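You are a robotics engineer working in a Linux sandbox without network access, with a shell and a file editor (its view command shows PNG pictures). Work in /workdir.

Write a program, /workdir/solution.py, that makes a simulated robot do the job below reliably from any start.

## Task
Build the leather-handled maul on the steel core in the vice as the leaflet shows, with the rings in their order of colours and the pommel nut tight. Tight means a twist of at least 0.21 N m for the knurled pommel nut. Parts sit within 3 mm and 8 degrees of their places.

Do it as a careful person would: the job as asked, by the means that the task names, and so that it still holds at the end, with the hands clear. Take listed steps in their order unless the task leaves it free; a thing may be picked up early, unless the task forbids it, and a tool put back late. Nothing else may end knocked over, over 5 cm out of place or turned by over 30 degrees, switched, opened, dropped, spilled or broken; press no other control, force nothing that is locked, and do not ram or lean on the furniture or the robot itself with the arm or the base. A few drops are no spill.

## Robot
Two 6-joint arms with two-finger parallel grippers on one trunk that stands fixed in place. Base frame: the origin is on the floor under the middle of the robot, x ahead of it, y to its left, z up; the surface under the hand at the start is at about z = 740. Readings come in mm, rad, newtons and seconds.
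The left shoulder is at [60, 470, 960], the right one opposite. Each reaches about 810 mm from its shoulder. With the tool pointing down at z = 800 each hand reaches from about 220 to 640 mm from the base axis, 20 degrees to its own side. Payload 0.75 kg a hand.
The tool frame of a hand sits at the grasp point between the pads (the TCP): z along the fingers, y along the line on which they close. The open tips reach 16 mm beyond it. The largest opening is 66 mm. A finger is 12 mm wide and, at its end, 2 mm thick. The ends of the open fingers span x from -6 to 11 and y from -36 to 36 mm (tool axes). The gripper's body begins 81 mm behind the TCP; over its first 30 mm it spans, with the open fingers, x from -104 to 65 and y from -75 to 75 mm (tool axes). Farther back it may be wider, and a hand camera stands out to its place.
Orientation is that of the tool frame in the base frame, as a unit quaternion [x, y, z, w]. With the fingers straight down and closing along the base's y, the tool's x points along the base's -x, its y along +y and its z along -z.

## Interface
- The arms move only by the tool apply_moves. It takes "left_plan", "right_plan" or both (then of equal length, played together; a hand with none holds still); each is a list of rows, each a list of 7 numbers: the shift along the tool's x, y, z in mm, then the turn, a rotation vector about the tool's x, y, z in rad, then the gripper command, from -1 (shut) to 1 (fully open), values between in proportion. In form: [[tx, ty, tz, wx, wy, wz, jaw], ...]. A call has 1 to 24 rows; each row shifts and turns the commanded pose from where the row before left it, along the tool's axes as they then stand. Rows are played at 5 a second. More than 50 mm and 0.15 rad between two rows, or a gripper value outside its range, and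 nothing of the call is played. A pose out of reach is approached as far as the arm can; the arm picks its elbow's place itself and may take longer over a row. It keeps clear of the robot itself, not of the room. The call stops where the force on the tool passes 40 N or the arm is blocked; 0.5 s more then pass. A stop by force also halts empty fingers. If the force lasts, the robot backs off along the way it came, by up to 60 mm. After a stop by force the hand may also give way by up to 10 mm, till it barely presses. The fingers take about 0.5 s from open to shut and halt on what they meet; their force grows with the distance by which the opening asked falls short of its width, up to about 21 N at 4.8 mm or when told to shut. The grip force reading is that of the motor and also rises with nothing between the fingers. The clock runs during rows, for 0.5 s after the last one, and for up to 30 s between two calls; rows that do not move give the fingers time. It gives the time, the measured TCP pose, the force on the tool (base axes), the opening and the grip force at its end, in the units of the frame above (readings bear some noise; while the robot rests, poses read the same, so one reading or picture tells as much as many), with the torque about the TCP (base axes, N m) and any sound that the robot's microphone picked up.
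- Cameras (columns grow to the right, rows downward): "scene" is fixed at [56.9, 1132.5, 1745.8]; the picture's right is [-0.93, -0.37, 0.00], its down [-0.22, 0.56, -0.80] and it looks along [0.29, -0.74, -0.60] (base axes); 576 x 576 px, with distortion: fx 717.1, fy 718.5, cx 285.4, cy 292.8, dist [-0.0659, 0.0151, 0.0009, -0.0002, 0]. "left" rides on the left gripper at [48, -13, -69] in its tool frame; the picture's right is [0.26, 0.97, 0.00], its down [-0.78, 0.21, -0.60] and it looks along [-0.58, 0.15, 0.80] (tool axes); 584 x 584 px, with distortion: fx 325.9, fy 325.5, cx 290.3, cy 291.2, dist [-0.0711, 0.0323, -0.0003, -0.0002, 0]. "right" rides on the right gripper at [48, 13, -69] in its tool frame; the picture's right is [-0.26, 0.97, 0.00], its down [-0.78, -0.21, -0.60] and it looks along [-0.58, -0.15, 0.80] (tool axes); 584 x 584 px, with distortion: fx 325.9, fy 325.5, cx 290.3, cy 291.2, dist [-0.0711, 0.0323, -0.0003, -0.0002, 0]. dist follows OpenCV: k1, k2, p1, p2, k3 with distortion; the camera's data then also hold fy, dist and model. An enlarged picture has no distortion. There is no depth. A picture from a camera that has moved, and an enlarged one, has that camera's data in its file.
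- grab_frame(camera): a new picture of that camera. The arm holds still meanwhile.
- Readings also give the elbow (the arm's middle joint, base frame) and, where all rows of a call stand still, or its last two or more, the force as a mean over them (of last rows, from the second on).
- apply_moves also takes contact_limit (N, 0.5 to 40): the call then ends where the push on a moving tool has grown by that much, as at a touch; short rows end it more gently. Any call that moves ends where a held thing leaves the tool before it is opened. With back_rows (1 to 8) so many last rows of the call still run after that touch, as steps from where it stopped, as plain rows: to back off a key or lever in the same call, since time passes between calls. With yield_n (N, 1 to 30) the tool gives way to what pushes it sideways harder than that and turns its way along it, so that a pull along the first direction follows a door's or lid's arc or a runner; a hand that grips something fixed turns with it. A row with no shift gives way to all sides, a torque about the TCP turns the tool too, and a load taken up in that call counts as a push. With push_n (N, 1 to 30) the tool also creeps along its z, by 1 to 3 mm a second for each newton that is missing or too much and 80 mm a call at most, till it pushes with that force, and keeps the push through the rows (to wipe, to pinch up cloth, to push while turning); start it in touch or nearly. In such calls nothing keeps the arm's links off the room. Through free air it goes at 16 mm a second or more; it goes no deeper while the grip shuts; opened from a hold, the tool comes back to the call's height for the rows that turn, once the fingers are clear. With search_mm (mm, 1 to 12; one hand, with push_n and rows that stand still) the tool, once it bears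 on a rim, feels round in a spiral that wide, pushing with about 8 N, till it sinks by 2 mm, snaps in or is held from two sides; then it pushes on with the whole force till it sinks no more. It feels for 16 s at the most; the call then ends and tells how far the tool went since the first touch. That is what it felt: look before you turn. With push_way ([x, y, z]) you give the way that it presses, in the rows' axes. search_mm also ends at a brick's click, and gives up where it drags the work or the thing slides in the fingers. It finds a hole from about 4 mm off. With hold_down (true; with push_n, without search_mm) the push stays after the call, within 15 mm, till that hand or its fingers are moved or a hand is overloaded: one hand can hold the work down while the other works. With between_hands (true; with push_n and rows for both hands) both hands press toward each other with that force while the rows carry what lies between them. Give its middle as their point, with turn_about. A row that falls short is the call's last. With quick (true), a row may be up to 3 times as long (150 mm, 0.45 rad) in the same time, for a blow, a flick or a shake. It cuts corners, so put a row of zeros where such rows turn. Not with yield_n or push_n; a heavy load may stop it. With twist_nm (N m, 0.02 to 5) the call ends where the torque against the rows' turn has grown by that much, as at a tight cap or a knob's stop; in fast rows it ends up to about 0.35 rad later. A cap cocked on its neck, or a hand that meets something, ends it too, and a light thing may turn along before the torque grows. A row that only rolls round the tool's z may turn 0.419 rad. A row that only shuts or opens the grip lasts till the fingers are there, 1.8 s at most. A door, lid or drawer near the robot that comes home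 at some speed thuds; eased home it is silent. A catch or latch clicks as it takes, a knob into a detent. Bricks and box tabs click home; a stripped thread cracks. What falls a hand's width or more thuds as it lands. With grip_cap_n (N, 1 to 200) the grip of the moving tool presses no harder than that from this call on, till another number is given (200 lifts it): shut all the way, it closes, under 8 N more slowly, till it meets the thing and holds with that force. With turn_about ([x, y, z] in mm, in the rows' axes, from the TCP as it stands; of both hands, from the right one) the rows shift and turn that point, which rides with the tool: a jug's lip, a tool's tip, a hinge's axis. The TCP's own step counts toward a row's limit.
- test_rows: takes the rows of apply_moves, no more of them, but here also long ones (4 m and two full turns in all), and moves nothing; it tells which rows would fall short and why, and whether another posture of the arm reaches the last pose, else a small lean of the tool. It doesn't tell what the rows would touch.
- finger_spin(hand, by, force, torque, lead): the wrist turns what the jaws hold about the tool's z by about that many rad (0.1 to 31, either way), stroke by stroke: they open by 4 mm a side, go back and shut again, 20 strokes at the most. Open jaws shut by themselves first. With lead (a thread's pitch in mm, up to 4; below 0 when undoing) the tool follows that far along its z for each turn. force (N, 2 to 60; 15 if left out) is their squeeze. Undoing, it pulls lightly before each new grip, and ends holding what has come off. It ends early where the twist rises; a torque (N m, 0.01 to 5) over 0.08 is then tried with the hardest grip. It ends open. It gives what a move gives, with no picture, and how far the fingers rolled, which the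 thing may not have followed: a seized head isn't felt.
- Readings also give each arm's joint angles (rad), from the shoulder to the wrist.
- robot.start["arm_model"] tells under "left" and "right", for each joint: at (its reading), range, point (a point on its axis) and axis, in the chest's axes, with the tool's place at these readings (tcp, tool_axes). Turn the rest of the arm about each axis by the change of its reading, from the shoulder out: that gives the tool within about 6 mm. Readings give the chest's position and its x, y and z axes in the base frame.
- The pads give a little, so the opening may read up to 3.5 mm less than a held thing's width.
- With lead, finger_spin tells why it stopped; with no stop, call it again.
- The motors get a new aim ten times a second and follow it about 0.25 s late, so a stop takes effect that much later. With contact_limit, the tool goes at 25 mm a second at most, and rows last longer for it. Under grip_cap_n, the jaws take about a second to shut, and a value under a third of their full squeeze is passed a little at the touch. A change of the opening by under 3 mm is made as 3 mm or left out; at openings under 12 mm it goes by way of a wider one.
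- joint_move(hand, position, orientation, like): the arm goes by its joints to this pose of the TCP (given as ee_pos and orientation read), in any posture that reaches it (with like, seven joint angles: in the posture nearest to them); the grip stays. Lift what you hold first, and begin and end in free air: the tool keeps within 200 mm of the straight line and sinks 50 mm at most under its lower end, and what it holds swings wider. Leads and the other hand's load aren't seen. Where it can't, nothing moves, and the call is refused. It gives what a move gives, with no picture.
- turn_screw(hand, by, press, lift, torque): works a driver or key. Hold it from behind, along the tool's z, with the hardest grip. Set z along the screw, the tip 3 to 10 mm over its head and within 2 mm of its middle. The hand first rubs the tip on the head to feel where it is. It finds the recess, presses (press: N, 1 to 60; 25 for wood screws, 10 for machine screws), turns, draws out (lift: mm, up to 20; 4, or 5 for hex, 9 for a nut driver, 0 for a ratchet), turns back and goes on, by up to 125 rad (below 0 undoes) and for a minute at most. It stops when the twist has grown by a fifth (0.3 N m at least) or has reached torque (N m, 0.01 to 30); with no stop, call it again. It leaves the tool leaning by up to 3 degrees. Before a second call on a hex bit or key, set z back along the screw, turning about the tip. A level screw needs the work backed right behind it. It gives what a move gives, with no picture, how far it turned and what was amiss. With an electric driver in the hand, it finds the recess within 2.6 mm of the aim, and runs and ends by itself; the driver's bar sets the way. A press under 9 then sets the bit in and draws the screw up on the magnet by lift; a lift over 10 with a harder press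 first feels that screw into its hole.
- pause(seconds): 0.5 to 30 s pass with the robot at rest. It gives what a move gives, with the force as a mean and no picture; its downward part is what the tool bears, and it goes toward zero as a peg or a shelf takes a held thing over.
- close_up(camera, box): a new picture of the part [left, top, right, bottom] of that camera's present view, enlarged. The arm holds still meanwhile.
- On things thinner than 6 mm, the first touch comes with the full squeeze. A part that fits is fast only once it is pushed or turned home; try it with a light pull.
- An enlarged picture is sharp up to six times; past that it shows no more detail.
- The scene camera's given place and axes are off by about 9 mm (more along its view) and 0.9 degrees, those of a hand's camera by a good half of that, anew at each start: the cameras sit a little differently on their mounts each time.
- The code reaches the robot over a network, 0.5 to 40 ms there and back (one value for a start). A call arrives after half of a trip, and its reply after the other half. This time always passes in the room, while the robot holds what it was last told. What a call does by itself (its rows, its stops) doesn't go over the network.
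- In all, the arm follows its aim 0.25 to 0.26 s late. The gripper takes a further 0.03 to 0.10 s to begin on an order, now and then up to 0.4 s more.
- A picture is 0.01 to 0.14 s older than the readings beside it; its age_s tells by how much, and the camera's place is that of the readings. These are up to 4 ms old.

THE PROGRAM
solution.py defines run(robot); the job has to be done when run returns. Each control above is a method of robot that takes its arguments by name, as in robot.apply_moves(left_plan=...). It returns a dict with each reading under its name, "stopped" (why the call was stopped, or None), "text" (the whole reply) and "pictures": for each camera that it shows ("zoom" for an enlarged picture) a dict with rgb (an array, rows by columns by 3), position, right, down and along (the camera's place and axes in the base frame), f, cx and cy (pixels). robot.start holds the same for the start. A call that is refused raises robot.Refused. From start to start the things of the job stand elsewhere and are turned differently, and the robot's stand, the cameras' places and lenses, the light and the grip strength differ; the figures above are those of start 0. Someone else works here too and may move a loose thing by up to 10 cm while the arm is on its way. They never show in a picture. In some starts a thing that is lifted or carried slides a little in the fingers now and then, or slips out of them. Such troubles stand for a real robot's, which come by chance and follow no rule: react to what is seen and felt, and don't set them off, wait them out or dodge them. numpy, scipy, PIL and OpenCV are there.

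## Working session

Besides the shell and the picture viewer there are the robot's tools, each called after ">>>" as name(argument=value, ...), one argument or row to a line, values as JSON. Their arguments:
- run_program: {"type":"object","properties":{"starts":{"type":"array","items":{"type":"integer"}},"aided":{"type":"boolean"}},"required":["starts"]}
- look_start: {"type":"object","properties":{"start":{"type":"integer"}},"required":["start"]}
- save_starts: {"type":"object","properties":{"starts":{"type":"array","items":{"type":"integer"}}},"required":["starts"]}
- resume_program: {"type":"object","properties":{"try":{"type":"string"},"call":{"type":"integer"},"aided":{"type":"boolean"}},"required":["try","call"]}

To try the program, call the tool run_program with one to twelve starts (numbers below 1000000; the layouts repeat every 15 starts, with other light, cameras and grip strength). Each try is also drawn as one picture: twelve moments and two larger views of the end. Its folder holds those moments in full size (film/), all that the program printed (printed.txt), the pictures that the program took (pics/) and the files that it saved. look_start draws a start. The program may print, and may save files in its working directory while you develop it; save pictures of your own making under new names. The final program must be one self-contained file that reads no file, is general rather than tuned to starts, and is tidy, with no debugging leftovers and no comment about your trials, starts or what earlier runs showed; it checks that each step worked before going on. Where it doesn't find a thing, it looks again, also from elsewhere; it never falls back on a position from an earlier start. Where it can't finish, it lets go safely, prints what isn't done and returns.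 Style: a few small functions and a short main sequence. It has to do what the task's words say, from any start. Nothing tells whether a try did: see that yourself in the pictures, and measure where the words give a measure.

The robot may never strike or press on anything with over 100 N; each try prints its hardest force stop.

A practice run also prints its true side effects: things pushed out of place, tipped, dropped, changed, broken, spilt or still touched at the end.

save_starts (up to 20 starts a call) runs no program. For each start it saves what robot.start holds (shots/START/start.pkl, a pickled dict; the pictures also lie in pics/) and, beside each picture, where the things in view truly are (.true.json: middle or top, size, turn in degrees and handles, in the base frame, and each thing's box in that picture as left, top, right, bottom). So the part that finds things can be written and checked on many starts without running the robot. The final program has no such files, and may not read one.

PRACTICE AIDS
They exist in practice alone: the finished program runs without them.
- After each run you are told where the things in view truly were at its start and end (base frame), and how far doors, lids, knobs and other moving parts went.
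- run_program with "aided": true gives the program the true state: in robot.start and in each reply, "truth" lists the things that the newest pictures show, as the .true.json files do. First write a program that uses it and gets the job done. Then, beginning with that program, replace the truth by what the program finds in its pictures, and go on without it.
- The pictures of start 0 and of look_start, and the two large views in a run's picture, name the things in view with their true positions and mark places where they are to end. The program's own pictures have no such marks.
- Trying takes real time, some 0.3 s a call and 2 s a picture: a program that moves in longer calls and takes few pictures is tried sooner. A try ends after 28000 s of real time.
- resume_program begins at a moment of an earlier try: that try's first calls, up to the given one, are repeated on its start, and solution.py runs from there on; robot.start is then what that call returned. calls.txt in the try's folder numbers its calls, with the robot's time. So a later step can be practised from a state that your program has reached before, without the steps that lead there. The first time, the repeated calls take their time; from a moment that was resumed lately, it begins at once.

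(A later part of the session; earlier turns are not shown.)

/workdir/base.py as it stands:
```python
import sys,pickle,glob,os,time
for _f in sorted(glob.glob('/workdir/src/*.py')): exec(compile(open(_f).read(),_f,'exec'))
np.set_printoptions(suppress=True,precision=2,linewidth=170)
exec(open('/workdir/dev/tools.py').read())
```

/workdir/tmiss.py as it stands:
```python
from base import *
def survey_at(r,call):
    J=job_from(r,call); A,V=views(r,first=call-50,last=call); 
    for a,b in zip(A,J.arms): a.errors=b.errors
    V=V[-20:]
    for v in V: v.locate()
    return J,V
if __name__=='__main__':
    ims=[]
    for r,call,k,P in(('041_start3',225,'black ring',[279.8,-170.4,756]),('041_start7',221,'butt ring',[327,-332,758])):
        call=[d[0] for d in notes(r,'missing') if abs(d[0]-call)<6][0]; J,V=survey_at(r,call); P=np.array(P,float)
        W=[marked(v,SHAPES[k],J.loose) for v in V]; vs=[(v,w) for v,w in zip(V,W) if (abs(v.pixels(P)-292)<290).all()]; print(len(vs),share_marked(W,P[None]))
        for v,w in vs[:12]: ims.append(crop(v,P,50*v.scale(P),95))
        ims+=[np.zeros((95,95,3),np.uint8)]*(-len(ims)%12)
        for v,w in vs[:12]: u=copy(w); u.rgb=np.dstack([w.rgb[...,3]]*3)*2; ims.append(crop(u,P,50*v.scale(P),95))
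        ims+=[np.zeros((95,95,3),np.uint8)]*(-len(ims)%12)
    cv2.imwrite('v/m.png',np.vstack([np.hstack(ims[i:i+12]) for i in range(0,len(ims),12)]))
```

View /workdir/runs/049_start200/film.png

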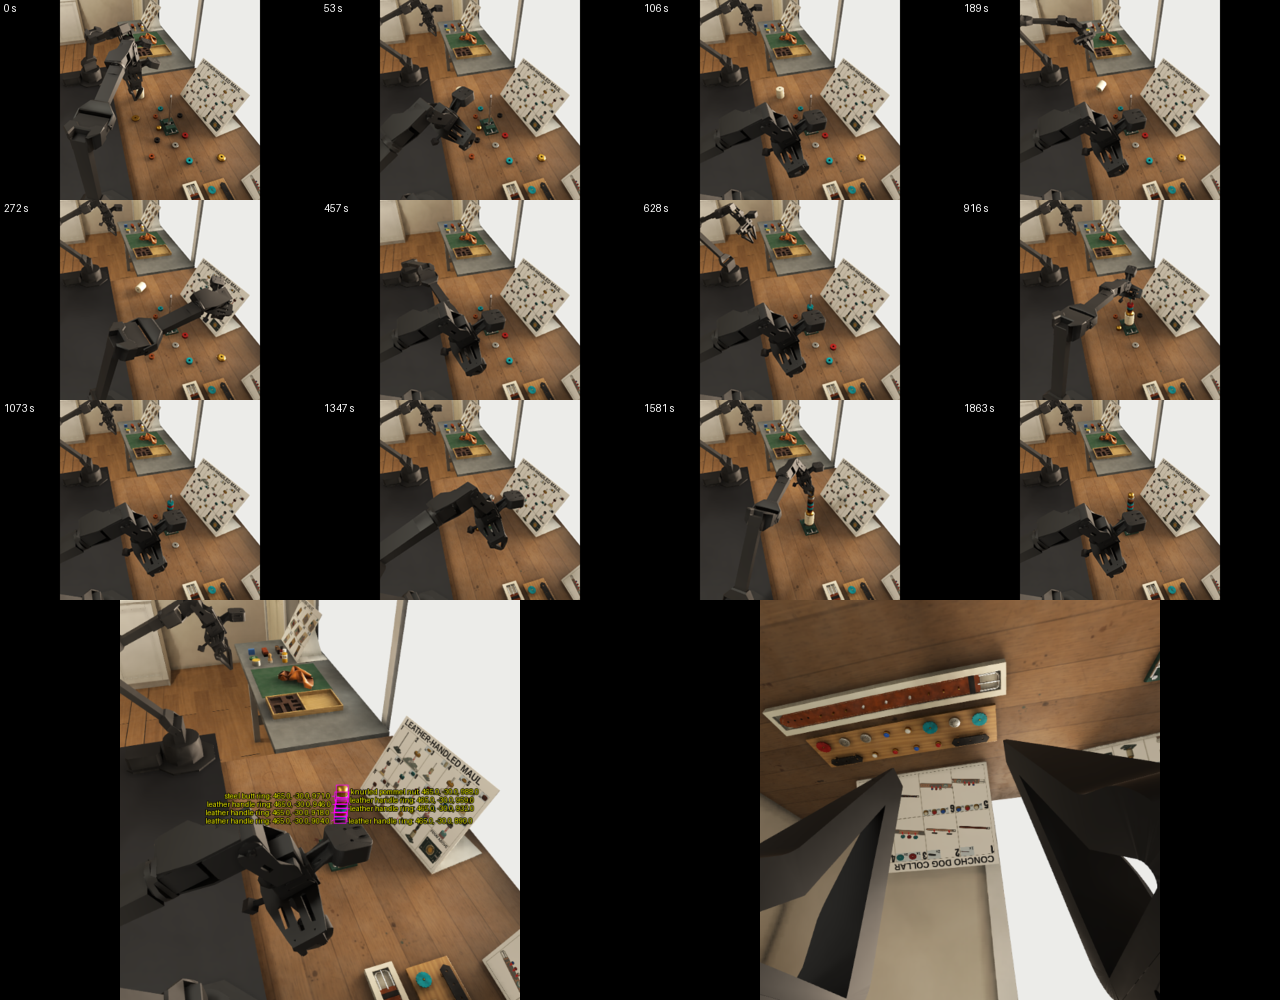

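```bash
cd /workdir && ls runs/049_start200 && cat runs/049_start200/printed.txt && head -5 runs/049_start200/calls.txt | cut -c1-300 && grep -n -i -E "stop|force|left the" runs/049_start200/calls.txt | cut -c1-250 | head -20
```

```text
calls.txt
film
film.png
pics
printed.txt
solution.py
Trouble: the left hand stopped in row 13 (left hand): the held thing left the tool; the commanded pose is now the measured one.
Trouble: the fingers did not close on the red ring.
Trouble: the right hand stopped in row 10 (right hand): the held thing left the tool; the commanded pose is now the measured one.
Trouble: the left hand stopped in row 10 (left hand): the held thing left the tool; the commanded pose is now the measured one.
Trouble: the fingers did not close on the black ring.
Trouble: the nut did not come up.
The nut took a twist of 0.34 N m.
The maul is built and its nut is tight.
1 3.8 s apply_moves
2 8.1 s apply_moves
3 10.2 s apply_moves
4 10.2 s grab_frame
5 13.2 s apply_moves
```

>>> run_program(
  starts=[205,206,207,208,209],
)

```text
start 205: the program ran to its end; ended at 1274 s after 555 calls; force stops 0; side effects: none; picture: runs/050_start205/film.png
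truly, at the start (base frame, mm): wide brass washer middle [320.0, -202.0, 744.0], turned 174.0 degrees; maul head middle [532.0, -239.0, 775.0], turned -41.0 degrees; tapered brass ferrule middle [394.0, -203.0, 748.0], turned -158.0 degrees; leather handle ring middle [616.0, -56.0, 747.0], turned 173.0 degrees; leather handle ring middle [489.0, 68.0, 747.0], turned 71.0 degrees; leather handle ring middle [502.0, 0.0, 747.0], turned 87.0 degrees; leather handle ring middle [379.0, 161.0, 747.0], turned -96.0 degrees; leather handle ring middle [542.0, 127.0, 747.0], turned -111.0 degrees; leather handle ring middle [440.0, -359.0, 747.0], turned 123.0 degrees; leather handle ring middle [568.0, -5.0, 747.0], turned -123.0 degrees; steel butt ring middle [383.0, -89.0, 745.0], turned -59.0 degrees; knurled pommel nut middle [521.0, -332.0, 751.0], turned 173.0 degrees
truly, at the end (base frame, mm): wide brass washer middle [465.0, -130.0, 778.0], turned -107.0 degrees; maul head middle [465.0, -130.0, 818.0], turned -95.0 degrees; tapered brass ferrule middle [465.0, -130.0, 861.0], turned -157.0 degrees; leather handle ring middle [465.0, -130.0, 876.0], turned -163.0 degrees; leather handle ring middle [465.0, -130.0, 890.0], turned 52.0 degrees; leather handle ring middle [465.0, -130.0, 904.0], turned 85.0 degrees; leather handle ring middle [465.0, -130.0, 918.0], turned -110.0 degrees; leather handle ring middle [465.0, -130.0, 932.0], turned -103.0 degrees; leather handle ring middle [465.0, -130.0, 946.0], turned 88.0 degrees; leather handle ring middle [466.0, -130.0, 959.0], turned -85.0 degrees; steel butt ring middle [465.0, -130.0, 971.0], turned -36.0 degrees; knurled pommel nut middle [465.0, -130.0, 988.0], turned -170.0 degrees
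Trouble: the right hand stopped in row 10 (right hand): the held thing left the tool; the commanded pose is now the measured one.
The nut took a twist of 0.33 N m.
The maul is built and its nut is tight.

start 206: the program ran to its end; ended at 1292 s after 578 calls; force stops 0; side effects: none; picture: runs/050_start206/film.png
truly, at the start (base frame, mm): wide brass washer middle [438.0, 93.0, 744.0], turned 149.0 degrees; maul head middle [337.0, -59.0, 775.0], turned -85.0 degrees; tapered brass ferrule middle [584.0, -62.0, 748.0], turned -47.0 degrees; leather handle ring middle [633.0, -211.0, 747.0], turned 37.0 degrees; leather handle ring middle [244.0, -35.0, 747.0], turned 161.0 degrees; leather handle ring middle [312.0, -215.0, 747.0], turned -13.0 degrees; leather handle ring middle [563.0, 189.0, 747.0], turned 81.0 degrees; leather handle ring middle [631.0, 24.0, 747.0], turned -16.0 degrees; leather handle ring middle [507.0, -345.0, 747.0], turned -67.0 degrees; leather handle ring middle [376.0, -202.0, 747.0], turned -9.0 degrees; steel butt ring middle [578.0, -414.0, 745.0], turned 88.0 degrees; knurled pommel nut middle [512.0, -268.0, 751.0], turned 82.0 degrees
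truly, at the end (base frame, mm): wide brass washer middle [465.0, -129.0, 778.0], turned 119.0 degrees; maul head middle [465.0, -130.0, 818.0], turned -154.0 degrees; tapered brass ferrule middle [465.0, -129.0, 861.0], turned -50.0 degrees; leather handle ring middle [465.0, -130.0, 959.0], turned 56.0 degrees; leather handle ring middle [465.0, -130.0, 945.0], turned 59.0 degrees; leather handle ring middle [465.0, -130.0, 904.0], turned -75.0 degrees; leather handle ring middle [465.0, -130.0, 918.0], turned 15.0 degrees; leather handle ring middle [465.0, -130.0, 932.0], turned -26.0 degrees; leather handle ring middle [465.0, -130.0, 890.0], turned -61.0 degrees; leather handle ring middle [465.0, -130.0, 876.0], turned 41.0 degrees; steel butt ring middle [465.0, -130.0, 971.0], turned 115.0 degrees; knurled pommel nut middle [465.0, -130.0, 988.0], turned 29.0 degrees
Trouble: the washer is not on its seat.
Trouble: the ferrule is not where it was.
Trouble: the right hand cannot reach there.
The nut took a twist of 0.30 N m.
The maul is built and its nut is tight.

start 207: the program ran to its end; ended at 1223 s after 519 calls; force stops 0; side effects: none; picture: runs/050_start207/film.png
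truly, at the start (base frame, mm): wide brass washer middle [297.0, 158.0, 744.0], turned -33.0 degrees; maul head middle [544.0, 12.0, 775.0], turned 55.0 degrees; tapered brass ferrule middle [586.0, 194.0, 748.0], turned 157.0 degrees; leather handle ring middle [535.0, -110.0, 747.0], turned 82.0 degrees; leather handle ring middle [432.0, 275.0, 747.0], turned -97.0 degrees; leather handle ring middle [631.0, -83.0, 747.0], turned -50.0 degrees; leather handle ring middle [244.0, 303.0, 747.0], turned 31.0 degrees; leather handle ring middle [616.0, 311.0, 747.0], turned -107.0 degrees; leather handle ring middle [448.0, -29.0, 747.0], turned 111.0 degrees; leather handle ring middle [567.0, 128.0, 747.0], turned 17.0 degrees; steel butt ring middle [274.0, 6.0, 745.0], turned -139.0 degrees; knurled pommel nut middle [436.0, 57.0, 751.0], turned -163.0 degrees
truly, at the end (base frame, mm): wide brass washer middle [465.0, 170.0, 778.0], turned -114.0 degrees; maul head middle [465.0, 170.0, 818.0], turned 63.0 degrees; tapered brass ferrule middle [465.0, 170.0, 861.0], turned 142.0 degrees; leather handle ring middle [465.0, 170.0, 959.0], turned 100.0 degrees; leather handle ring middle [465.0, 170.0, 946.0], turned -108.0 degrees; leather handle ring middle [465.0, 170.0, 932.0], turned -56.0 degrees; leather handle ring middle [465.0, 170.0, 918.0], turned 129.0 degrees; leather handle ring middle [465.0, 170.0, 904.0], turned -127.0 degrees; leather handle ring middle [465.0, 170.0, 890.0], turned 114.0 degrees; leather handle ring middle [465.0, 170.0, 876.0], turned 104.0 degrees; steel butt ring middle [465.0, 170.0, 971.0], turned -84.0 degrees; knurled pommel nut middle [465.0, 170.0, 988.0], turned 112.0 degrees; dog collar middle [440.0, -462.0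, 755.0], turned -90.0 degrees
Trouble: the left hand stopped in row 18 (left hand): the held thing left the tool; the commanded pose is now the measured one.
The nut took a twist of 0.37 N m.
The maul is built and its nut is tight.

start 208: the program ran to its end; ended at 1019 s after 438 calls; force stops 0; side effects: none; picture: runs/050_start208/film.png
truly, at the start (base frame, mm): wide brass washer middle [407.0, 106.0, 744.0], turned 49.0 degrees; maul head middle [533.0, 259.0, 775.0], turned 114.0 degrees; tapered brass ferrule middle [553.0, 55.0, 748.0], turned -20.0 degrees; leather handle ring middle [575.0, -112.0, 747.0], turned 107.0 degrees; leather handle ring middle [315.0, -80.0, 747.0], turned -2.0 degrees; leather handle ring middle [376.0, 201.0, 747.0], turned 82.0 degrees; leather handle ring middle [376.0, 12.0, 747.0], turned -56.0 degrees; leather handle ring middle [547.0, 161.0, 747.0], turned 157.0 degrees; leather handle ring middle [252.0, -187.0, 747.0], turned -37.0 degrees; leather handle ring middle [427.0, 235.0, 747.0], turned 93.0 degrees; steel butt ring middle [515.0, -318.0, 745.0], turned 13.0 degrees; knurled pommel nut middle [461.0, -158.0, 751.0], turned -103.0 degrees
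truly, at the end (base frame, mm): wide brass washer middle [465.0, -30.0, 778.0], turned -22.0 degrees; maul head middle [465.0, -30.0, 818.0], turned 84.0 degrees; tapered brass ferrule middle [465.0, -30.0, 861.0], turned -13.0 degrees; leather handle ring middle [465.0, -30.0, 959.0], turned 126.0 degrees; leather handle ring middle [465.0, -30.0, 890.0], turned 51.0 degrees; leather handle ring middle [465.0, -30.0, 932.0], turned 80.0 degrees; leather handle ring middle [465.0, -30.0, 918.0], turned -36.0 degrees; leather handle ring middle [465.0, -30.0, 904.0], turned 107.0 degrees; leather handle ring middle [465.0, -30.0, 945.0], turned -97.0 degrees; leather handle ring middle [465.0, -30.0, 876.0], turned 113.0 degrees; steel butt ring middle [465.0, -30.0, 971.0], turned 4.0 degrees; knurled pommel nut middle [465.0, -30.0, 988.0], turned 168.0 degrees
The nut took a twist of 0.32 N m.
The maul is built and its nut is tight.

start 209: the program ran to its end; ended at 1155 s after 497 calls; force stops 0; side effects: none; picture: runs/050_start209/film.png
truly, at the start (base frame, mm): wide brass washer middle [597.0, 96.0, 744.0], turned -107.0 degrees; maul head middle [582.0, -79.0, 775.0], turned -10.0 degrees; tapered brass ferrule middle [549.0, -337.0, 748.0], turned -37.0 degrees; leather handle ring middle [324.0, -46.0, 747.0], turned 122.0 degrees; leather handle ring middle [276.0, -196.0, 747.0], turned -144.0 degrees; leather handle ring middle [295.0, 39.0, 747.0], turned -35.0 degrees; leather handle ring middle [485.0, 165.0, 747.0], turned -46.0 degrees; leather handle ring middle [412.0, 103.0, 747.0], turned -109.0 degrees; leather handle ring middle [357.0, -228.0, 747.0], turned 45.0 degrees; leather handle ring middle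 [472.0, 32.0, 747.0], turned -69.0 degrees; steel butt ring middle [591.0, -240.0, 745.0], turned 39.0 degrees; knurled pommel nut middle [433.0, -259.0, 751.0], turned 178.0 degrees
truly, at the end (base frame, mm): wide brass washer middle [465.0, -130.0, 778.0], turned -159.0 degrees; maul head middle [465.0, -130.0, 818.0], turned -72.0 degrees; tapered brass ferrule middle [465.0, -130.0, 861.0], turned -12.0 degrees; leather handle ring middle [465.0, -130.0, 876.0], turned 112.0 degrees; leather handle ring middle [465.0, -130.0, 945.0], turned 153.0 degrees; leather handle ring middle [465.0, -130.0, 932.0], turned -66.0 degrees; leather handle ring middle [465.0, -130.0, 918.0], turned -46.0 degrees; leather handle ring middle [465.0, -130.0, 904.0], turned -129.0 degrees; leather handle ring middle [465.0, -130.0, 890.0], turned 115.0 degrees; leather handle ring middle [465.0, -130.0, 959.0], turned -79.0 degrees; steel butt ring middle [465.0, -130.0, 971.0], turned 55.0 degrees; knurled pommel nut middle [465.0, -130.0, 988.0], turned 113.0 degrees
The nut took a twist of 0.26 N m.
The maul is built and its nut is tight.
```

View /workdir/runs/050_start206/film.png

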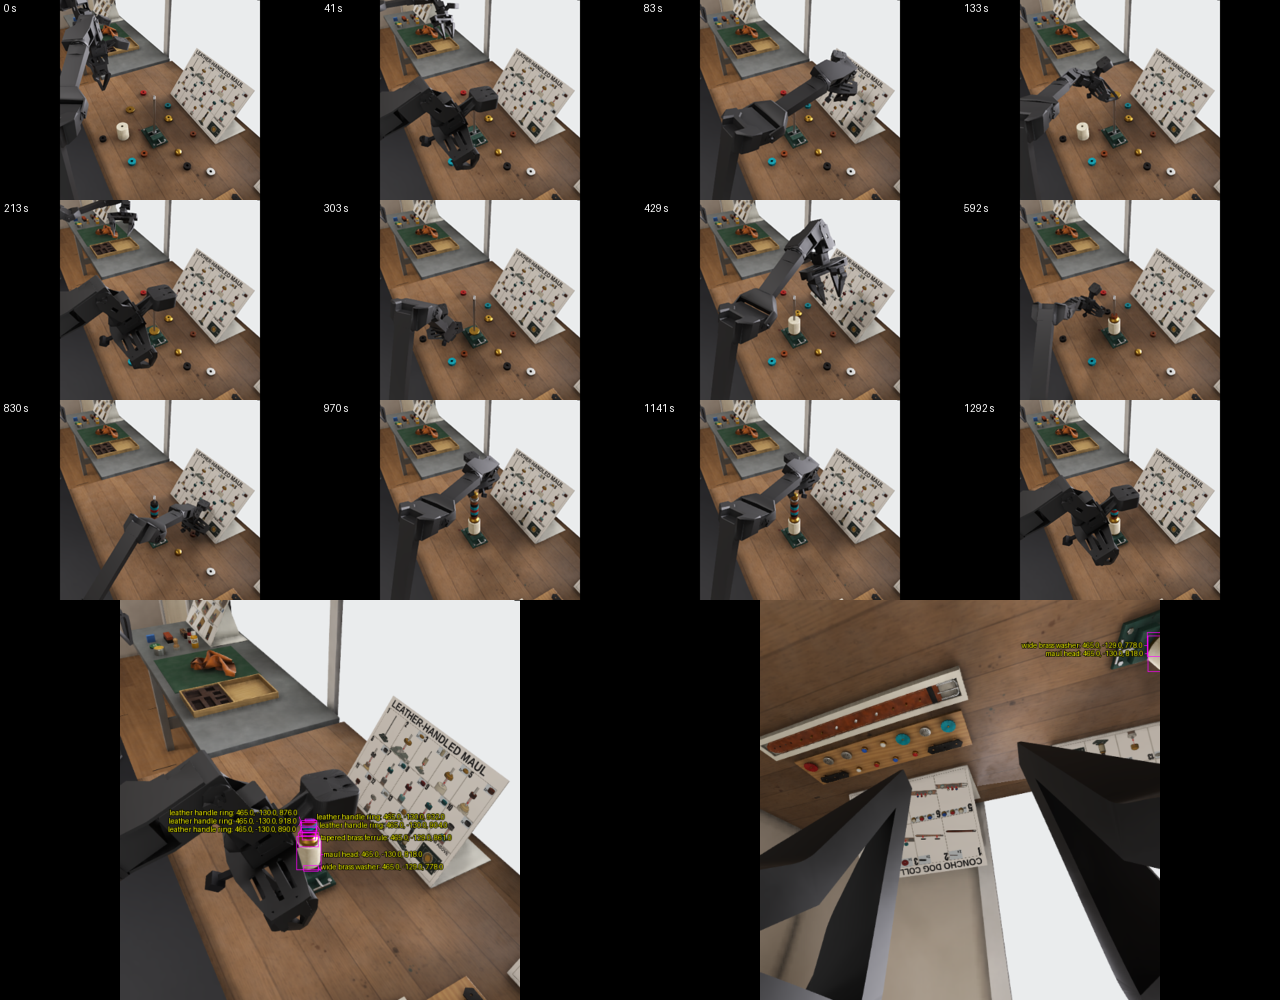

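>>> run_program(
  starts=[210,211,212,213,214],
)

```text
start 210: the program ran to its end; ended at 996 s after 418 calls; force stops 0; side effects: none; picture: runs/051_start210/film.png
truly, at the start (base frame, mm): wide brass washer middle [306.0, 114.0, 744.0], turned -59.0 degrees; maul head middle [439.0, 413.0, 775.0], turned -57.0 degrees; tapered brass ferrule middle [582.0, -34.0, 748.0], turned -111.0 degrees; leather handle ring middle [398.0, -26.0, 747.0], turned 73.0 degrees; leather handle ring middle [331.0, -34.0, 747.0], turned 64.0 degrees; leather handle ring middle [639.0, 68.0, 747.0], turned -12.0 degrees; leather handle ring middle [486.0, 289.0, 747.0], turned -86.0 degrees; leather handle ring middle [625.0, 275.0, 747.0], turned -153.0 degrees; leather handle ring middle [374.0, 268.0, 747.0], turned 91.0 degrees; leather handle ring middle [496.0, -56.0, 747.0], turned -60.0 degrees; steel butt ring middle [384.0, 61.0, 745.0], turned 169.0 degrees; knurled pommel nut middle [547.0, 134.0, 751.0], turned -38.0 degrees; dog collar middle [440.0, -512.0, 755.0], turned -90.0 degrees
truly, at the end (base frame, mm): wide brass washer middle [465.0, 120.0, 778.0], turned 6.0 degrees; maul head middle [465.0, 120.0, 818.0], turned -36.0 degrees; tapered brass ferrule middle [465.0, 120.0, 861.0], turned -135.0 degrees; leather handle ring middle [465.0, 120.0, 959.0], turned 98.0 degrees; leather handle ring middle [465.0, 120.0, 890.0], turned 85.0 degrees; leather handle ring middle [465.0, 120.0, 932.0], turned -14.0 degrees; leather handle ring middle [465.0, 120.0, 918.0], turned -56.0 degrees; leather handle ring middle [465.0, 120.0, 904.0], turned -174.0 degrees; leather handle ring middle [465.0, 120.0, 945.0], turned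 103.0 degrees; leather handle ring middle [465.0, 120.0, 876.0], turned -111.0 degrees; steel butt ring middle [465.0, 120.0, 971.0], turned 167.0 degrees; knurled pommel nut middle [465.0, 120.0, 988.0], turned -14.0 degrees; dog collar middle [440.0, -512.0, 755.0], turned -90.0 degrees
The nut took a twist of 0.32 N m.
The maul is built and its nut is tight.

start 211: the program ran to its end; ended at 1272 s after 553 calls; force stops 0; side effects: none; picture: runs/051_start211/film.png
truly, at the start (base frame, mm): wide brass washer middle [367.0, 208.0, 744.0], turned 120.0 degrees; maul head middle [463.0, 350.0, 775.0], turned -81.0 degrees; tapered brass ferrule middle [370.0, -83.0, 748.0], turned -142.0 degrees; leather handle ring middle [461.0, -103.0, 747.0], turned -51.0 degrees; leather handle ring middle [567.0, 393.0, 747.0], turned 90.0 degrees; leather handle ring middle [540.0, 101.0, 747.0], turned 168.0 degrees; leather handle ring middle [271.0, 242.0, 747.0], turned -169.0 degrees; leather handle ring middle [364.0, 374.0, 747.0], turned 55.0 degrees; leather handle ring middle [439.0, 57.0, 747.0], turned 95.0 degrees; leather handle ring middle [612.0, 78.0, 747.0], turned -28.0 degrees; steel butt ring middle [561.0, 196.0, 745.0], turned -43.0 degrees; knurled pommel nut middle [628.0, -45.0, 751.0], turned -172.0 degrees; dog collar middle [440.0, -462.0, 755.0], turned -90.0 degrees
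truly, at the end (base frame, mm): wide brass washer middle [465.0, 170.0, 778.0], turned -171.0 degrees; maul head middle [465.0, 170.0, 818.0], turned -87.0 degrees; tapered brass ferrule middle [465.0, 170.0, 861.0], turned -122.0 degrees; leather handle ring middle [465.0, 170.0, 876.0], turned 5.0 degrees; leather handle ring middle [465.0, 170.0, 890.0], turned 20.0 degrees; leather handle ring middle [465.0, 170.0, 904.0], turned 107.0 degrees; leather handle ring middle [465.0, 170.0, 918.0], turned -109.0 degrees; leather handle ring middle [465.0, 170.0, 932.0], turned 84.0 degrees; leather handle ring middle [465.0, 170.0, 946.0], turned 84.0 degrees; leather handle ring middle [465.0, 170.0, 959.0], turned 13.0 degrees; steel butt ring middle [465.0, 170.0, 971.0], turned 16.0 degrees; knurled pommel nut middle [465.0, 170.0, 988.0], turned -147.0 degrees; dog collar middle [440.0, -462.0, 755.0], turned -90.0 degrees
Trouble: the fingers did not close on the black ring.
The nut took a twist of 0.34 N m.
The maul is built and its nut is tight.

start 212: the program ran to its end; ended at 1248 s after 515 calls; force stops 0; side effects: none; picture: runs/051_start212/film.png
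truly, at the start (base frame, mm): wide brass washer middle [374.0, 196.0, 744.0], turned -49.0 degrees; maul head middle [599.0, 220.0, 775.0], turned -80.0 degrees; tapered brass ferrule middle [307.0, 35.0, 748.0], turned -175.0 degrees; leather handle ring middle [249.0, -60.0, 747.0], turned -172.0 degrees; leather handle ring middle [570.0, 1.0, 747.0], turned -176.0 degrees; leather handle ring middle [626.0, 32.0, 747.0], turned -44.0 degrees; leather handle ring middle [466.0, -98.0, 747.0], turned -119.0 degrees; leather handle ring middle [293.0, 257.0, 747.0], turned 118.0 degrees; leather handle ring middle [321.0, -116.0, 747.0], turned -144.0 degrees; leather handle ring middle [466.0, 129.0, 747.0], turned -170.0 degrees; steel butt ring middle [565.0, -89.0, 745.0], turned 105.0 degrees; knurled pommel nut middle [384.0, -3.0, 751.0], turned -81.0 degrees
truly, at the end (base frame, mm): wide brass washer middle [465.0, 20.0, 778.0], turned -68.0 degrees; maul head middle [465.0, 20.0, 818.0], turned -158.0 degrees; tapered brass ferrule middle [465.0, 20.0, 861.0], turned -118.0 degrees; leather handle ring middle [465.0, 20.0, 876.0], turned -123.0 degrees; leather handle ring middle [465.0, 20.0, 945.0], turned 158.0 degrees; leather handle ring middle [465.0, 20.0, 932.0], turned -55.0 degrees; leather handle ring middle [465.0, 20.0, 918.0], turned -150.0 degrees; leather handle ring middle [465.0, 20.0, 904.0], turned 147.0 degrees; leather handle ring middle [465.0, 20.0, 890.0], turned -125.0 degrees; leather handle ring middle [465.0, 20.0, 959.0], turned -159.0 degrees; steel butt ring middle [465.0, 20.0, 971.0], turned 95.0 degrees; knurled pommel nut middle [465.0, 20.0, 988.0], turned -142.0 degrees
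The nut took a twist of 0.31 N m.
The maul is built and its nut is tight.

start 213: the program ran to its end; ended at 1872 s after 881 calls; force stops 0; side effects: none; picture: runs/051_start213/film.png
truly, at the start (base frame, mm): wide brass washer middle [347.0, 32.0, 744.0], turned 55.0 degrees; maul head middle [548.0, 182.0, 775.0], turned 135.0 degrees; tapered brass ferrule middle [449.0, -244.0, 748.0], turned 171.0 degrees; leather handle ring middle [392.0, -294.0, 747.0], turned -6.0 degrees; leather handle ring middle [341.0, -157.0, 747.0], turned -4.0 degrees; leather handle ring middle [585.0, -89.0, 747.0], turned -150.0 degrees; leather handle ring middle [521.0, -212.0, 747.0], turned 104.0 degrees; leather handle ring middle [467.0, 171.0, 747.0], turned 106.0 degrees; leather handle ring middle [540.0, -288.0, 747.0], turned -36.0 degrees; leather handle ring middle [479.0, 62.0, 747.0], turned 94.0 degrees; steel butt ring middle [434.0, -146.0, 745.0], turned -120.0 degrees; knurled pommel nut middle [550.0, 14.0, 751.0], turned 153.0 degrees
truly, at the end (base frame, mm): wide brass washer middle [465.0, -30.0, 778.0], turned 98.0 degrees; maul head middle [465.0, -30.0, 818.0], turned 118.0 degrees; tapered brass ferrule middle [465.0, -30.0, 861.0], turned -102.0 degrees; leather handle ring middle [465.0, -30.0, 959.0], turned 43.0 degrees; leather handle ring middle [465.0, -30.0, 890.0], turned -5.0 degrees; leather handle ring middle [465.0, -30.0, 904.0], turned -142.0 degrees; leather handle ring middle [465.0, -30.0, 918.0], turned 124.0 degrees; leather handle ring middle [465.0, -30.0, 931.0], turned 55.0 degrees; leather handle ring middle [465.0, -30.0, 945.0], turned 4.0 degrees; leather handle ring middle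 [465.0, -30.0, 876.0], turned 125.0 degrees; steel butt ring middle [465.0, -30.0, 971.0], turned -142.0 degrees; knurled pommel nut middle [189.0, 395.0, 751.0], turned 124.0 degrees
Trouble: the fingers did not close on the ferrule.
Trouble: the left hand stopped in row 24 (left hand): the held thing left the tool; the commanded pose is now the measured one.
Trouble: no nut is in sight.
Trouble: no nut is in sight.
Trouble: no nut is in sight.
Trouble: no nut is in sight.
Trouble: no nut is in sight.
Trouble: no nut is in sight.
Trouble: no nut is in sight.
Trouble: no nut is in sight.
Trouble: no nut is in sight.
Trouble: no nut is in sight.
Trouble: no nut is in sight.
Not done: nut.

start 214: the program ran to its end; ended at 603 s after 309 calls; force stops 0; side effects: none; picture: runs/051_start214/film.png
truly, at the start (base frame, mm): wide brass washer middle [471.0, -274.0, 744.0], turned 51.0 degrees; maul head middle [378.0, -83.0, 775.0], turned -91.0 degrees; tapered brass ferrule middle [598.0, -354.0, 748.0], turned 166.0 degrees; leather handle ring middle [374.0, 11.0, 747.0], turned 60.0 degrees; leather handle ring middle [471.0, 238.0, 747.0], turned 162.0 degrees; leather handle ring middle [285.0, -374.0, 747.0], turned 52.0 degrees; leather handle ring middle [623.0, -247.0, 747.0], turned -59.0 degrees; leather handle ring middle [455.0, 90.0, 747.0], turned -97.0 degrees; leather handle ring middle [486.0, -413.0, 747.0], turned 111.0 degrees; leather handle ring middle [576.0, -103.0, 747.0], turned -98.0 degrees; steel butt ring middle [549.0, -231.0, 745.0], turned -39.0 degrees; knurled pommel nut middle [352.0, -294.0, 751.0], turned 48.0 degrees
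truly, at the end (base frame, mm): wide brass washer middle [465.0, -130.0, 778.0], turned 91.0 degrees; maul head middle [204.0, 219.0, 767.0], turned -178.0 degrees; tapered brass ferrule middle [598.0, -354.0, 748.0], turned 166.0 degrees; leather handle ring middle [374.0, 11.0, 747.0], turned 60.0 degrees; leather handle ring middle [290.0, 67.0, 747.0], turned 134.0 degrees; leather handle ring middle [285.0, -374.0, 747.0], turned 52.0 degrees; leather handle ring middle [623.0, -247.0, 747.0], turned -59.0 degrees; leather handle ring middle [455.0, 90.0, 747.0], turned -97.0 degrees; leather handle ring middle [486.0, -413.0, 747.0], turned 111.0 degrees; leather handle ring middle [576.0, -103.0, 747.0], turned -98.0 degrees; steel butt ring middle [549.0, -231.0, 745.0], turned -39.0 degrees; knurled pommel nut middle [352.0, -294.0, 751.0], turned 48.0 degrees
Trouble: the right hand stopped in row 15 (right hand): the held thing left the tool; the commanded pose is now the measured one.
Not done: head, ferrule, brown ring, black ring, teal ring, red ring, teal ring, black ring, brown ring, butt ring, nut.
```

View /workdir/runs/051_start214/film.png

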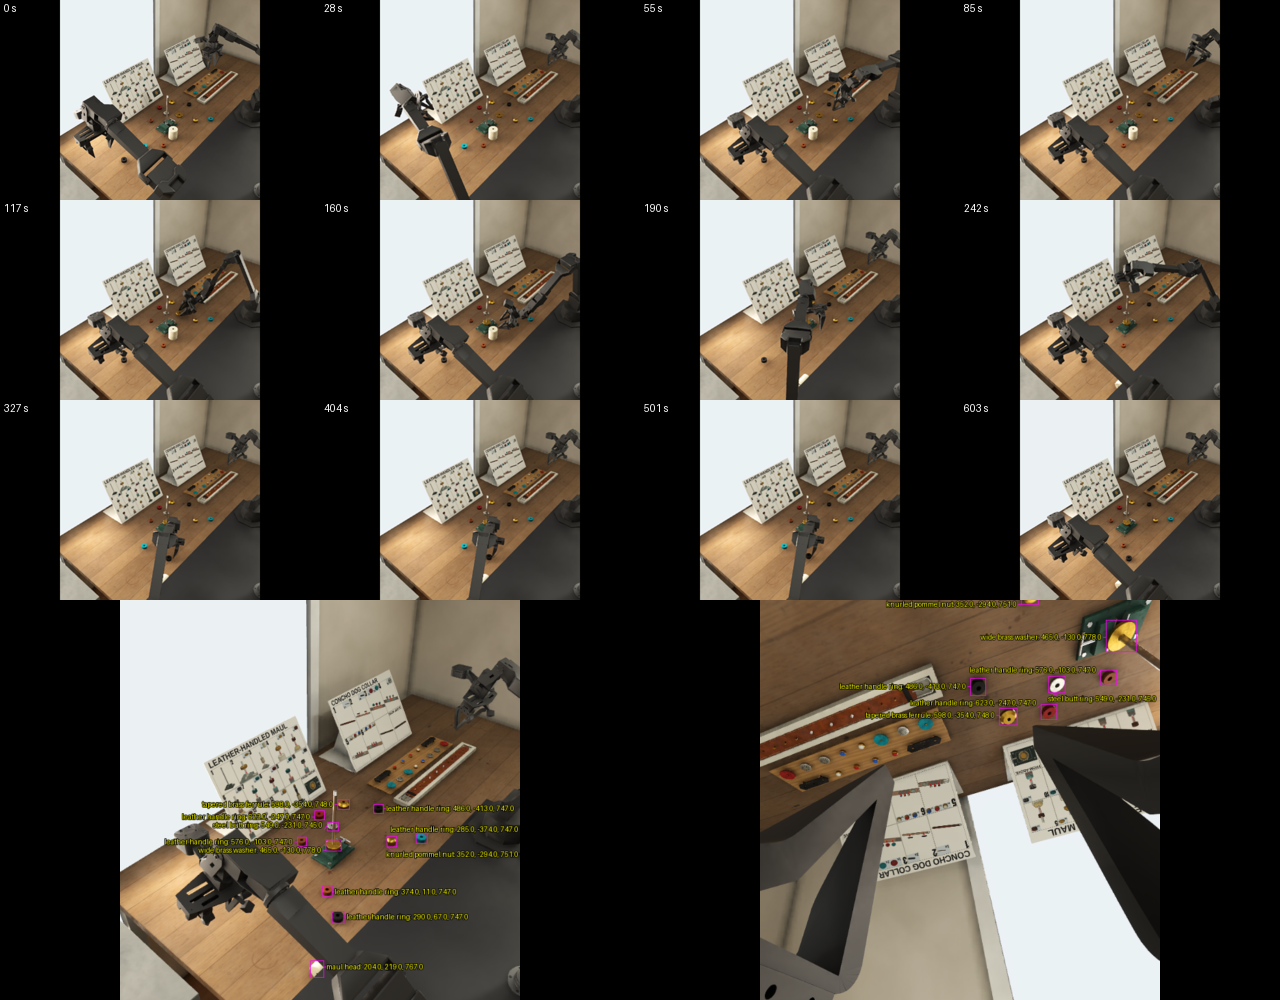

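View /workdir/runs/051_start213/film.png

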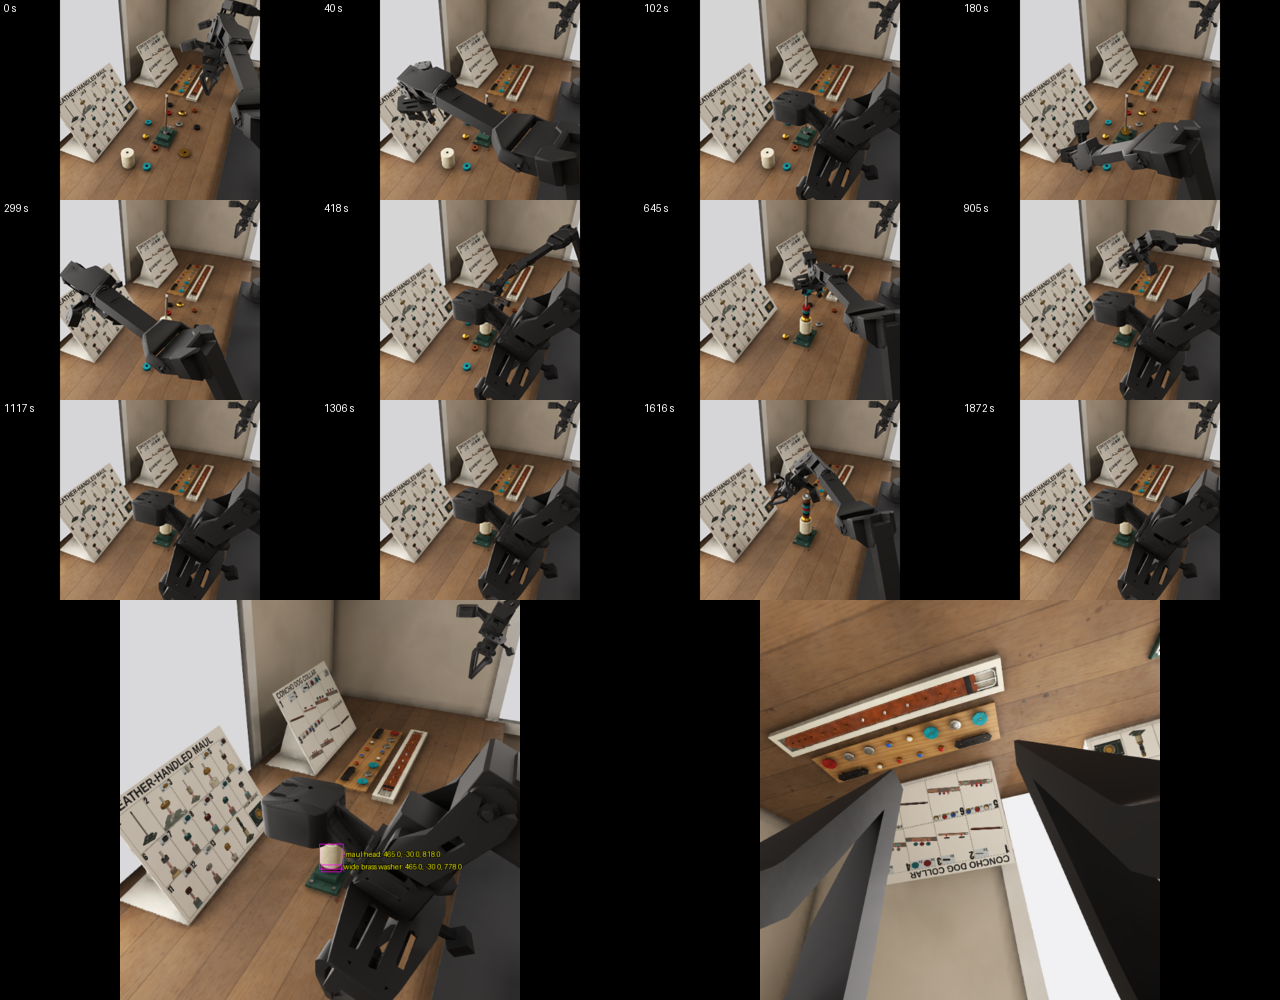

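```bash
cd /workdir && cat build.sh && cat dev/resume.py && ls dev && cat strip.py && cat tany2.py
```

```text
#!/bin/bash
# usage: build.sh [experiment file]   (no argument: final program, "rec": final program recorded)
cd /workdir
if [ -z "$1" ]; then cat src/*.py > solution.py
elif [ "$1" = rec ]; then cat src/*.py dev/rec.py > solution.py
else cat src/*.py "$@" dev/rec.py > solution.py; fi
python -c "import ast;ast.parse(open('solution.py').read())"
import pickle
def restore(robot,run,call):
    f=open(f'/workdir/runs/{run}/rec.pkl','rb'); L=[]
    while True:
        try: L.append(pickle.load(f))
        except EOFError: break
    st=[e[2] for e in L if e[0]=='note' and e[1]=='state' and e[2][0]<=call][-1][1]
    s0=dict(L[0][2]); s0['pictures']={k:{**p,'rgb':cv2.imdecode(p['rgb'],1)} for k,p in s0['pictures'].items()}
    now=robot.start; robot.start=s0; J=Job(robot)
    J.tip=st[2]; J.loose=[Part(*p) for p in st[1]]; J.stack=[Part(*p) for p in st[3]]
    for a,e in zip(J.arms,st[0]): a.errors=e; a.reply=now; a.ahead=lead(a.joints(),a.way); a.jaw=float(np.clip(2*a.read('finger_gap')/66-1,-1,1))
    return J
def yaws(robot):
    robot.grab_frame(camera='scene'); return [int(t['yaw']) for k in('nut','butt') for t in robot.truth if k in t['name']]
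e1.py
e_drop.py
e_mess.py
e_nut1.py
e_nut10.py
e_nut11.py
e_nut12.py
e_nut13.py
e_nut14.py
e_nut2.py
e_nut3.py
e_nut4.py
e_nut5.py
e_nut6.py
e_nut7.py
e_nut8.py
e_nut9.py
e_photo.py
e_pp.py
e_rest.py
e_survey.py
e_tq1.py
e_tq2.py
helpers.py
rec.py
resume.py
tools.py
import glob,re,ast
s=''.join(open(f).read() for f in sorted(glob.glob('/workdir/src/*.py')))
s=''.join(l for l in s.splitlines(True) if not re.match(r'\s*dev\(',l)).rstrip()+'\n'
ast.parse(s); assert 'dev(' not in s
open('/workdir/solution.py','w').write(s)
from tmiss import *
import functools
from show import fmt
_c=functools.lru_cache(20)(View.colours); View.colours=lambda v:{k:m.copy() for k,m in _c(v).items()}
for r,most in [x.split(':') for x in sys.argv[1:]]:
    N=notes(r); M=[d for t,d in N if t=='missing'][:int(most)]
    for d in M:
        J,V=survey_at(r,d[0])
        for k in d[1]:
            S=[]; find_anyhow.__globals__['dev']=lambda tag,*d:S.append('%.1f/%.0f'%d[2:]); t0=time.time()
            pose=find_anyhow(V,SHAPES[k],J.loose+[p for p in J.stack if p.shape.colour==SHAPES[k].colour],J.tip,J.seat())
            print(r,d[0],k,fmt(pose),*S,'%.0fs'%(time.time()-t0),flush=True)
            if pose is not None: J.loose.append(Part(k,pose))
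```

```bash
cd /workdir && ls runs/051_start213/pics | wc -l && ls runs/051_start213/pics | tail -44 | head -44 | tr '\n' ' ' && echo && ls runs/051_start214/pics | grep png | tr '\n' ' ' ; cat mont.py; cat dev/rec.py; cat tmiss.py; cat dev/e_drop.py
```

```text
618
892_right.json 892_right.png 894_right.json 894_right.png 897_left.json 897_left.png 900_left.json 900_left.png 902_left.json 902_left.png 904_left.json 904_left.png 906_left.json 906_left.png 908_left.json 908_left.png 911_left.json 911_left.png 913_left.json 913_left.png 916_left.json 916_left.png 918_left.json 918_left.png 921_right.json 921_right.png 923_right.json 923_right.png 925_right.json 925_right.png 927_right.json 927_right.png 929_right.json 929_right.png 931_right.json 931_right.png 934_right.json 934_right.png 936_right.json 936_right.png 939_right.json 939_right.png 941_right.json 941_right.png 
000_left.png 000_right.png 000_scene.png 005_left.png 007_left.png 010_left.png 012_left.png 015_left.png 017_left.png 021_left.png 023_left.png 027_left.png 030_left.png 034_right.png 036_right.png 039_right.png 041_right.png 044_right.png 046_right.png 050_right.png 052_right.png 056_right.png 059_right.png 066_zoom.png 079_zoom.png 083_zoom.png 088_zoom.png 093_zoom.png 108_left.png 111_left.png 113_left.png 115_left.png 118_left.png 120_left.png 123_left.png 126_left.png 129_left.png 131_left.png 135_right.png 137_right.png 139_right.png 141_right.png 144_right.png 146_right.png 149_right.png 151_right.png 155_right.png 157_right.png 162_zoom.png 170_zoom.png 180_zoom.png 195_zoom.png 202_zoom.png 213_zoom.png 221_zoom.png 230_zoom.png 238_zoom.png 246_zoom.png 253_zoom.png 263_zoom.png 270_zoom.png 279_zoom.png 286_zoom.png 295_zoom.png 303_zoom.png 312_zoom.png 320_zoom.png 330_zoom.png 337_zoom.png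 345_zoom.png import sys, cv2, numpy as np
def montage(files, cols, out, size=None, labels=None):
    ims=[cv2.imread(f) if isinstance(f,str) else f for f in files]
    if size: ims=[cv2.resize(i,(size,size),interpolation=cv2.INTER_AREA) for i in ims]
    h=max(i.shape[0] for i in ims); w=max(i.shape[1] for i in ims)
    rows=(len(ims)+cols-1)//cols
    M=np.zeros((rows*h,cols*w,3),np.uint8)
    for k,i in enumerate(ims):
        r,c=divmod(k,cols); M[r*h:r*h+i.shape[0],c*w:c*w+i.shape[1]]=i
        lab = labels[k] if labels else str(k)
        cv2.putText(M,lab,(c*w+4,r*h+16),cv2.FONT_HERSHEY_SIMPLEX,0.5,(0,255,0),1)
    cv2.imwrite(out,M)
if __name__=='__main__':
    out=sys.argv[1]; cols=int(sys.argv[2]); size=int(sys.argv[3]); fs=sys.argv[4:]
    montage(fs,cols,out,size or None,[f.split('/')[-1][:-4] if 'shots' not in f else f.split('/')[1] for f in fs])

# ---- development only: record every call
import pickle
class Log:
    def __init__(s): s.f=open('rec.pkl','wb')
    def append(s,e): pickle.dump(e,s.f); s.f.flush()
class Rec:
    def __init__(s,robot):
        s._r=robot; s.Refused=robot.Refused; s.start=robot.start; s.log=Log(); s.log.append(('start',{},s._pack(robot.start))); s.n=0; s.truth=robot.start.get('truth')
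    def _pack(s,r):
        r=dict(r)
        r['pictures']={k:{**p,'rgb':cv2.imencode('.png',np.ascontiguousarray(p['rgb']))[1]} for k,p in (r.get('pictures') or {}).items()}
        return r
    def __getattr__(s,name):
        def f(**k):
            r=getattr(s._r,name)(**k); s.n+=1; s.log.append((name,k,s._pack(r))); s.truth=r.get('truth',s.truth); return r
        return f
    def note(s,tag,data): s.log.append(('note',tag,data))
    def save(s): s.log.f.flush()
_run=run
def run(robot):
    global REC
    REC=Rec(robot)
    try: _run(REC)
    finally: REC.save()
def f(x): return np.round(np.array(x,float),1).tolist()
import sys
def dev(tag,*data):
    job=sys._getframe(1).f_locals.get('self')
    if 'REC' not in globals(): return
    REC.note(tag,(REC.n,)+data)
    if tag in('trouble','missing'):
        REC.pause(seconds=3); REC.grab_frame(camera='scene'); REC.note('truth',(REC.n,REC.truth))
    if isinstance(job,Job) and tag in('sight','trouble','seat','missing'):
        st=([a.errors.copy() for a in job.arms],[(p.kind,p.pose) for p in job.loose],job.tip,[(p.kind,p.pose) for p in job.stack]); REC.note('state',(REC.n,st)); pickle.dump(st,open('cal.pkl','wb'))
from base import *
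def survey_at(r,call):
    J=job_from(r,call); A,V=views(r,first=call-50,last=call); 
    for a,b in zip(A,J.arms): a.errors=b.errors
    V=V[-20:]
    for v in V: v.locate()
    return J,V
if __name__=='__main__':
    ims=[]
    for r,call,k,P in(('041_start3',225,'black ring',[279.8,-170.4,756]),('041_start7',221,'butt ring',[327,-332,758])):
        call=[d[0] for d in notes(r,'missing') if abs(d[0]-call)<6][0]; J,V=survey_at(r,call); P=np.array(P,float)
        W=[marked(v,SHAPES[k],J.loose) for v in V]; vs=[(v,w) for v,w in zip(V,W) if (abs(v.pixels(P)-292)<290).all()]; print(len(vs),share_marked(W,P[None]))
        for v,w in vs[:12]: ims.append(crop(v,P,50*v.scale(P),95))
        ims+=[np.zeros((95,95,3),np.uint8)]*(-len(ims)%12)
        for v,w in vs[:12]: u=copy(w); u.rgb=np.dstack([w.rgb[...,3]]*3)*2; ims.append(crop(u,P,50*v.scale(P),95))
        ims+=[np.zeros((95,95,3),np.uint8)]*(-len(ims)%12)
    cv2.imwrite('v/m.png',np.vstack([np.hstack(ims[i:i+12]) for i in range(0,len(ims),12)]))
def run(robot):
    global LEANS
    job=Job(robot); job.get_bearings(); self=job
    rng=np.random.default_rng(int(abs(robot.start['left_ee_pos'][0]*10)))
    for n,i in enumerate(rng.permutation(len(job.loose))[:8]):
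        part=job.marks[i]
        try:
            if part not in job.loose: continue
            way=job.any_pick(part)
            if not way: continue
            job.pick(part,way); arm=way.arm
            if n%2:
                LEANS=np.radians([96,-96,90,84] if n%4==1 and part.kind not in('ferrule','nut') else [180,168,156,144,132,120,108,96,-108,-96,84]); job.set_down()
            else:
                job.travel(arm,raised(arm,arm.joints(),rng.uniform(900,1050))); q=arm.joints(); q[4]=np.clip(q[4]+rng.uniform(-.5,0),0.4,2.1); q[5]+=rng.uniform(-.5,.5); arm.move([q]); job.held=None; arm.grip(66)
        except Trouble as t:
            print(part.kind,t)
            try: job.free_hand()
            except Trouble as t: print(t); job.withdraw(job.held.arm,66)
    for arm in job.arms: job.park(arm)
    dev('missing',[])
    survey(job.arms,SURVEY)
    print([(t['name'][-9:],t['tilt']) for t in REC.truth if t.get('tilt',0)>2])
```

```bash
cd /workdir && python mont.py v/m.png 5 290 $(for n in 108 111 113 115 118 120 123 126 129 131; do echo runs/051_start214/pics/${n}_left.png; done) $(for n in 897 900 902 904 906 908 911 913 916 918; do echo runs/051_start213/pics/${n}_left.png; done); cat base.py
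```

```text
import sys,pickle,glob,os,time
for _f in sorted(glob.glob('/workdir/src/*.py')): exec(compile(open(_f).read(),_f,'exec'))
np.set_printoptions(suppress=True,precision=2,linewidth=170)
exec(open('/workdir/dev/tools.py').read())
```

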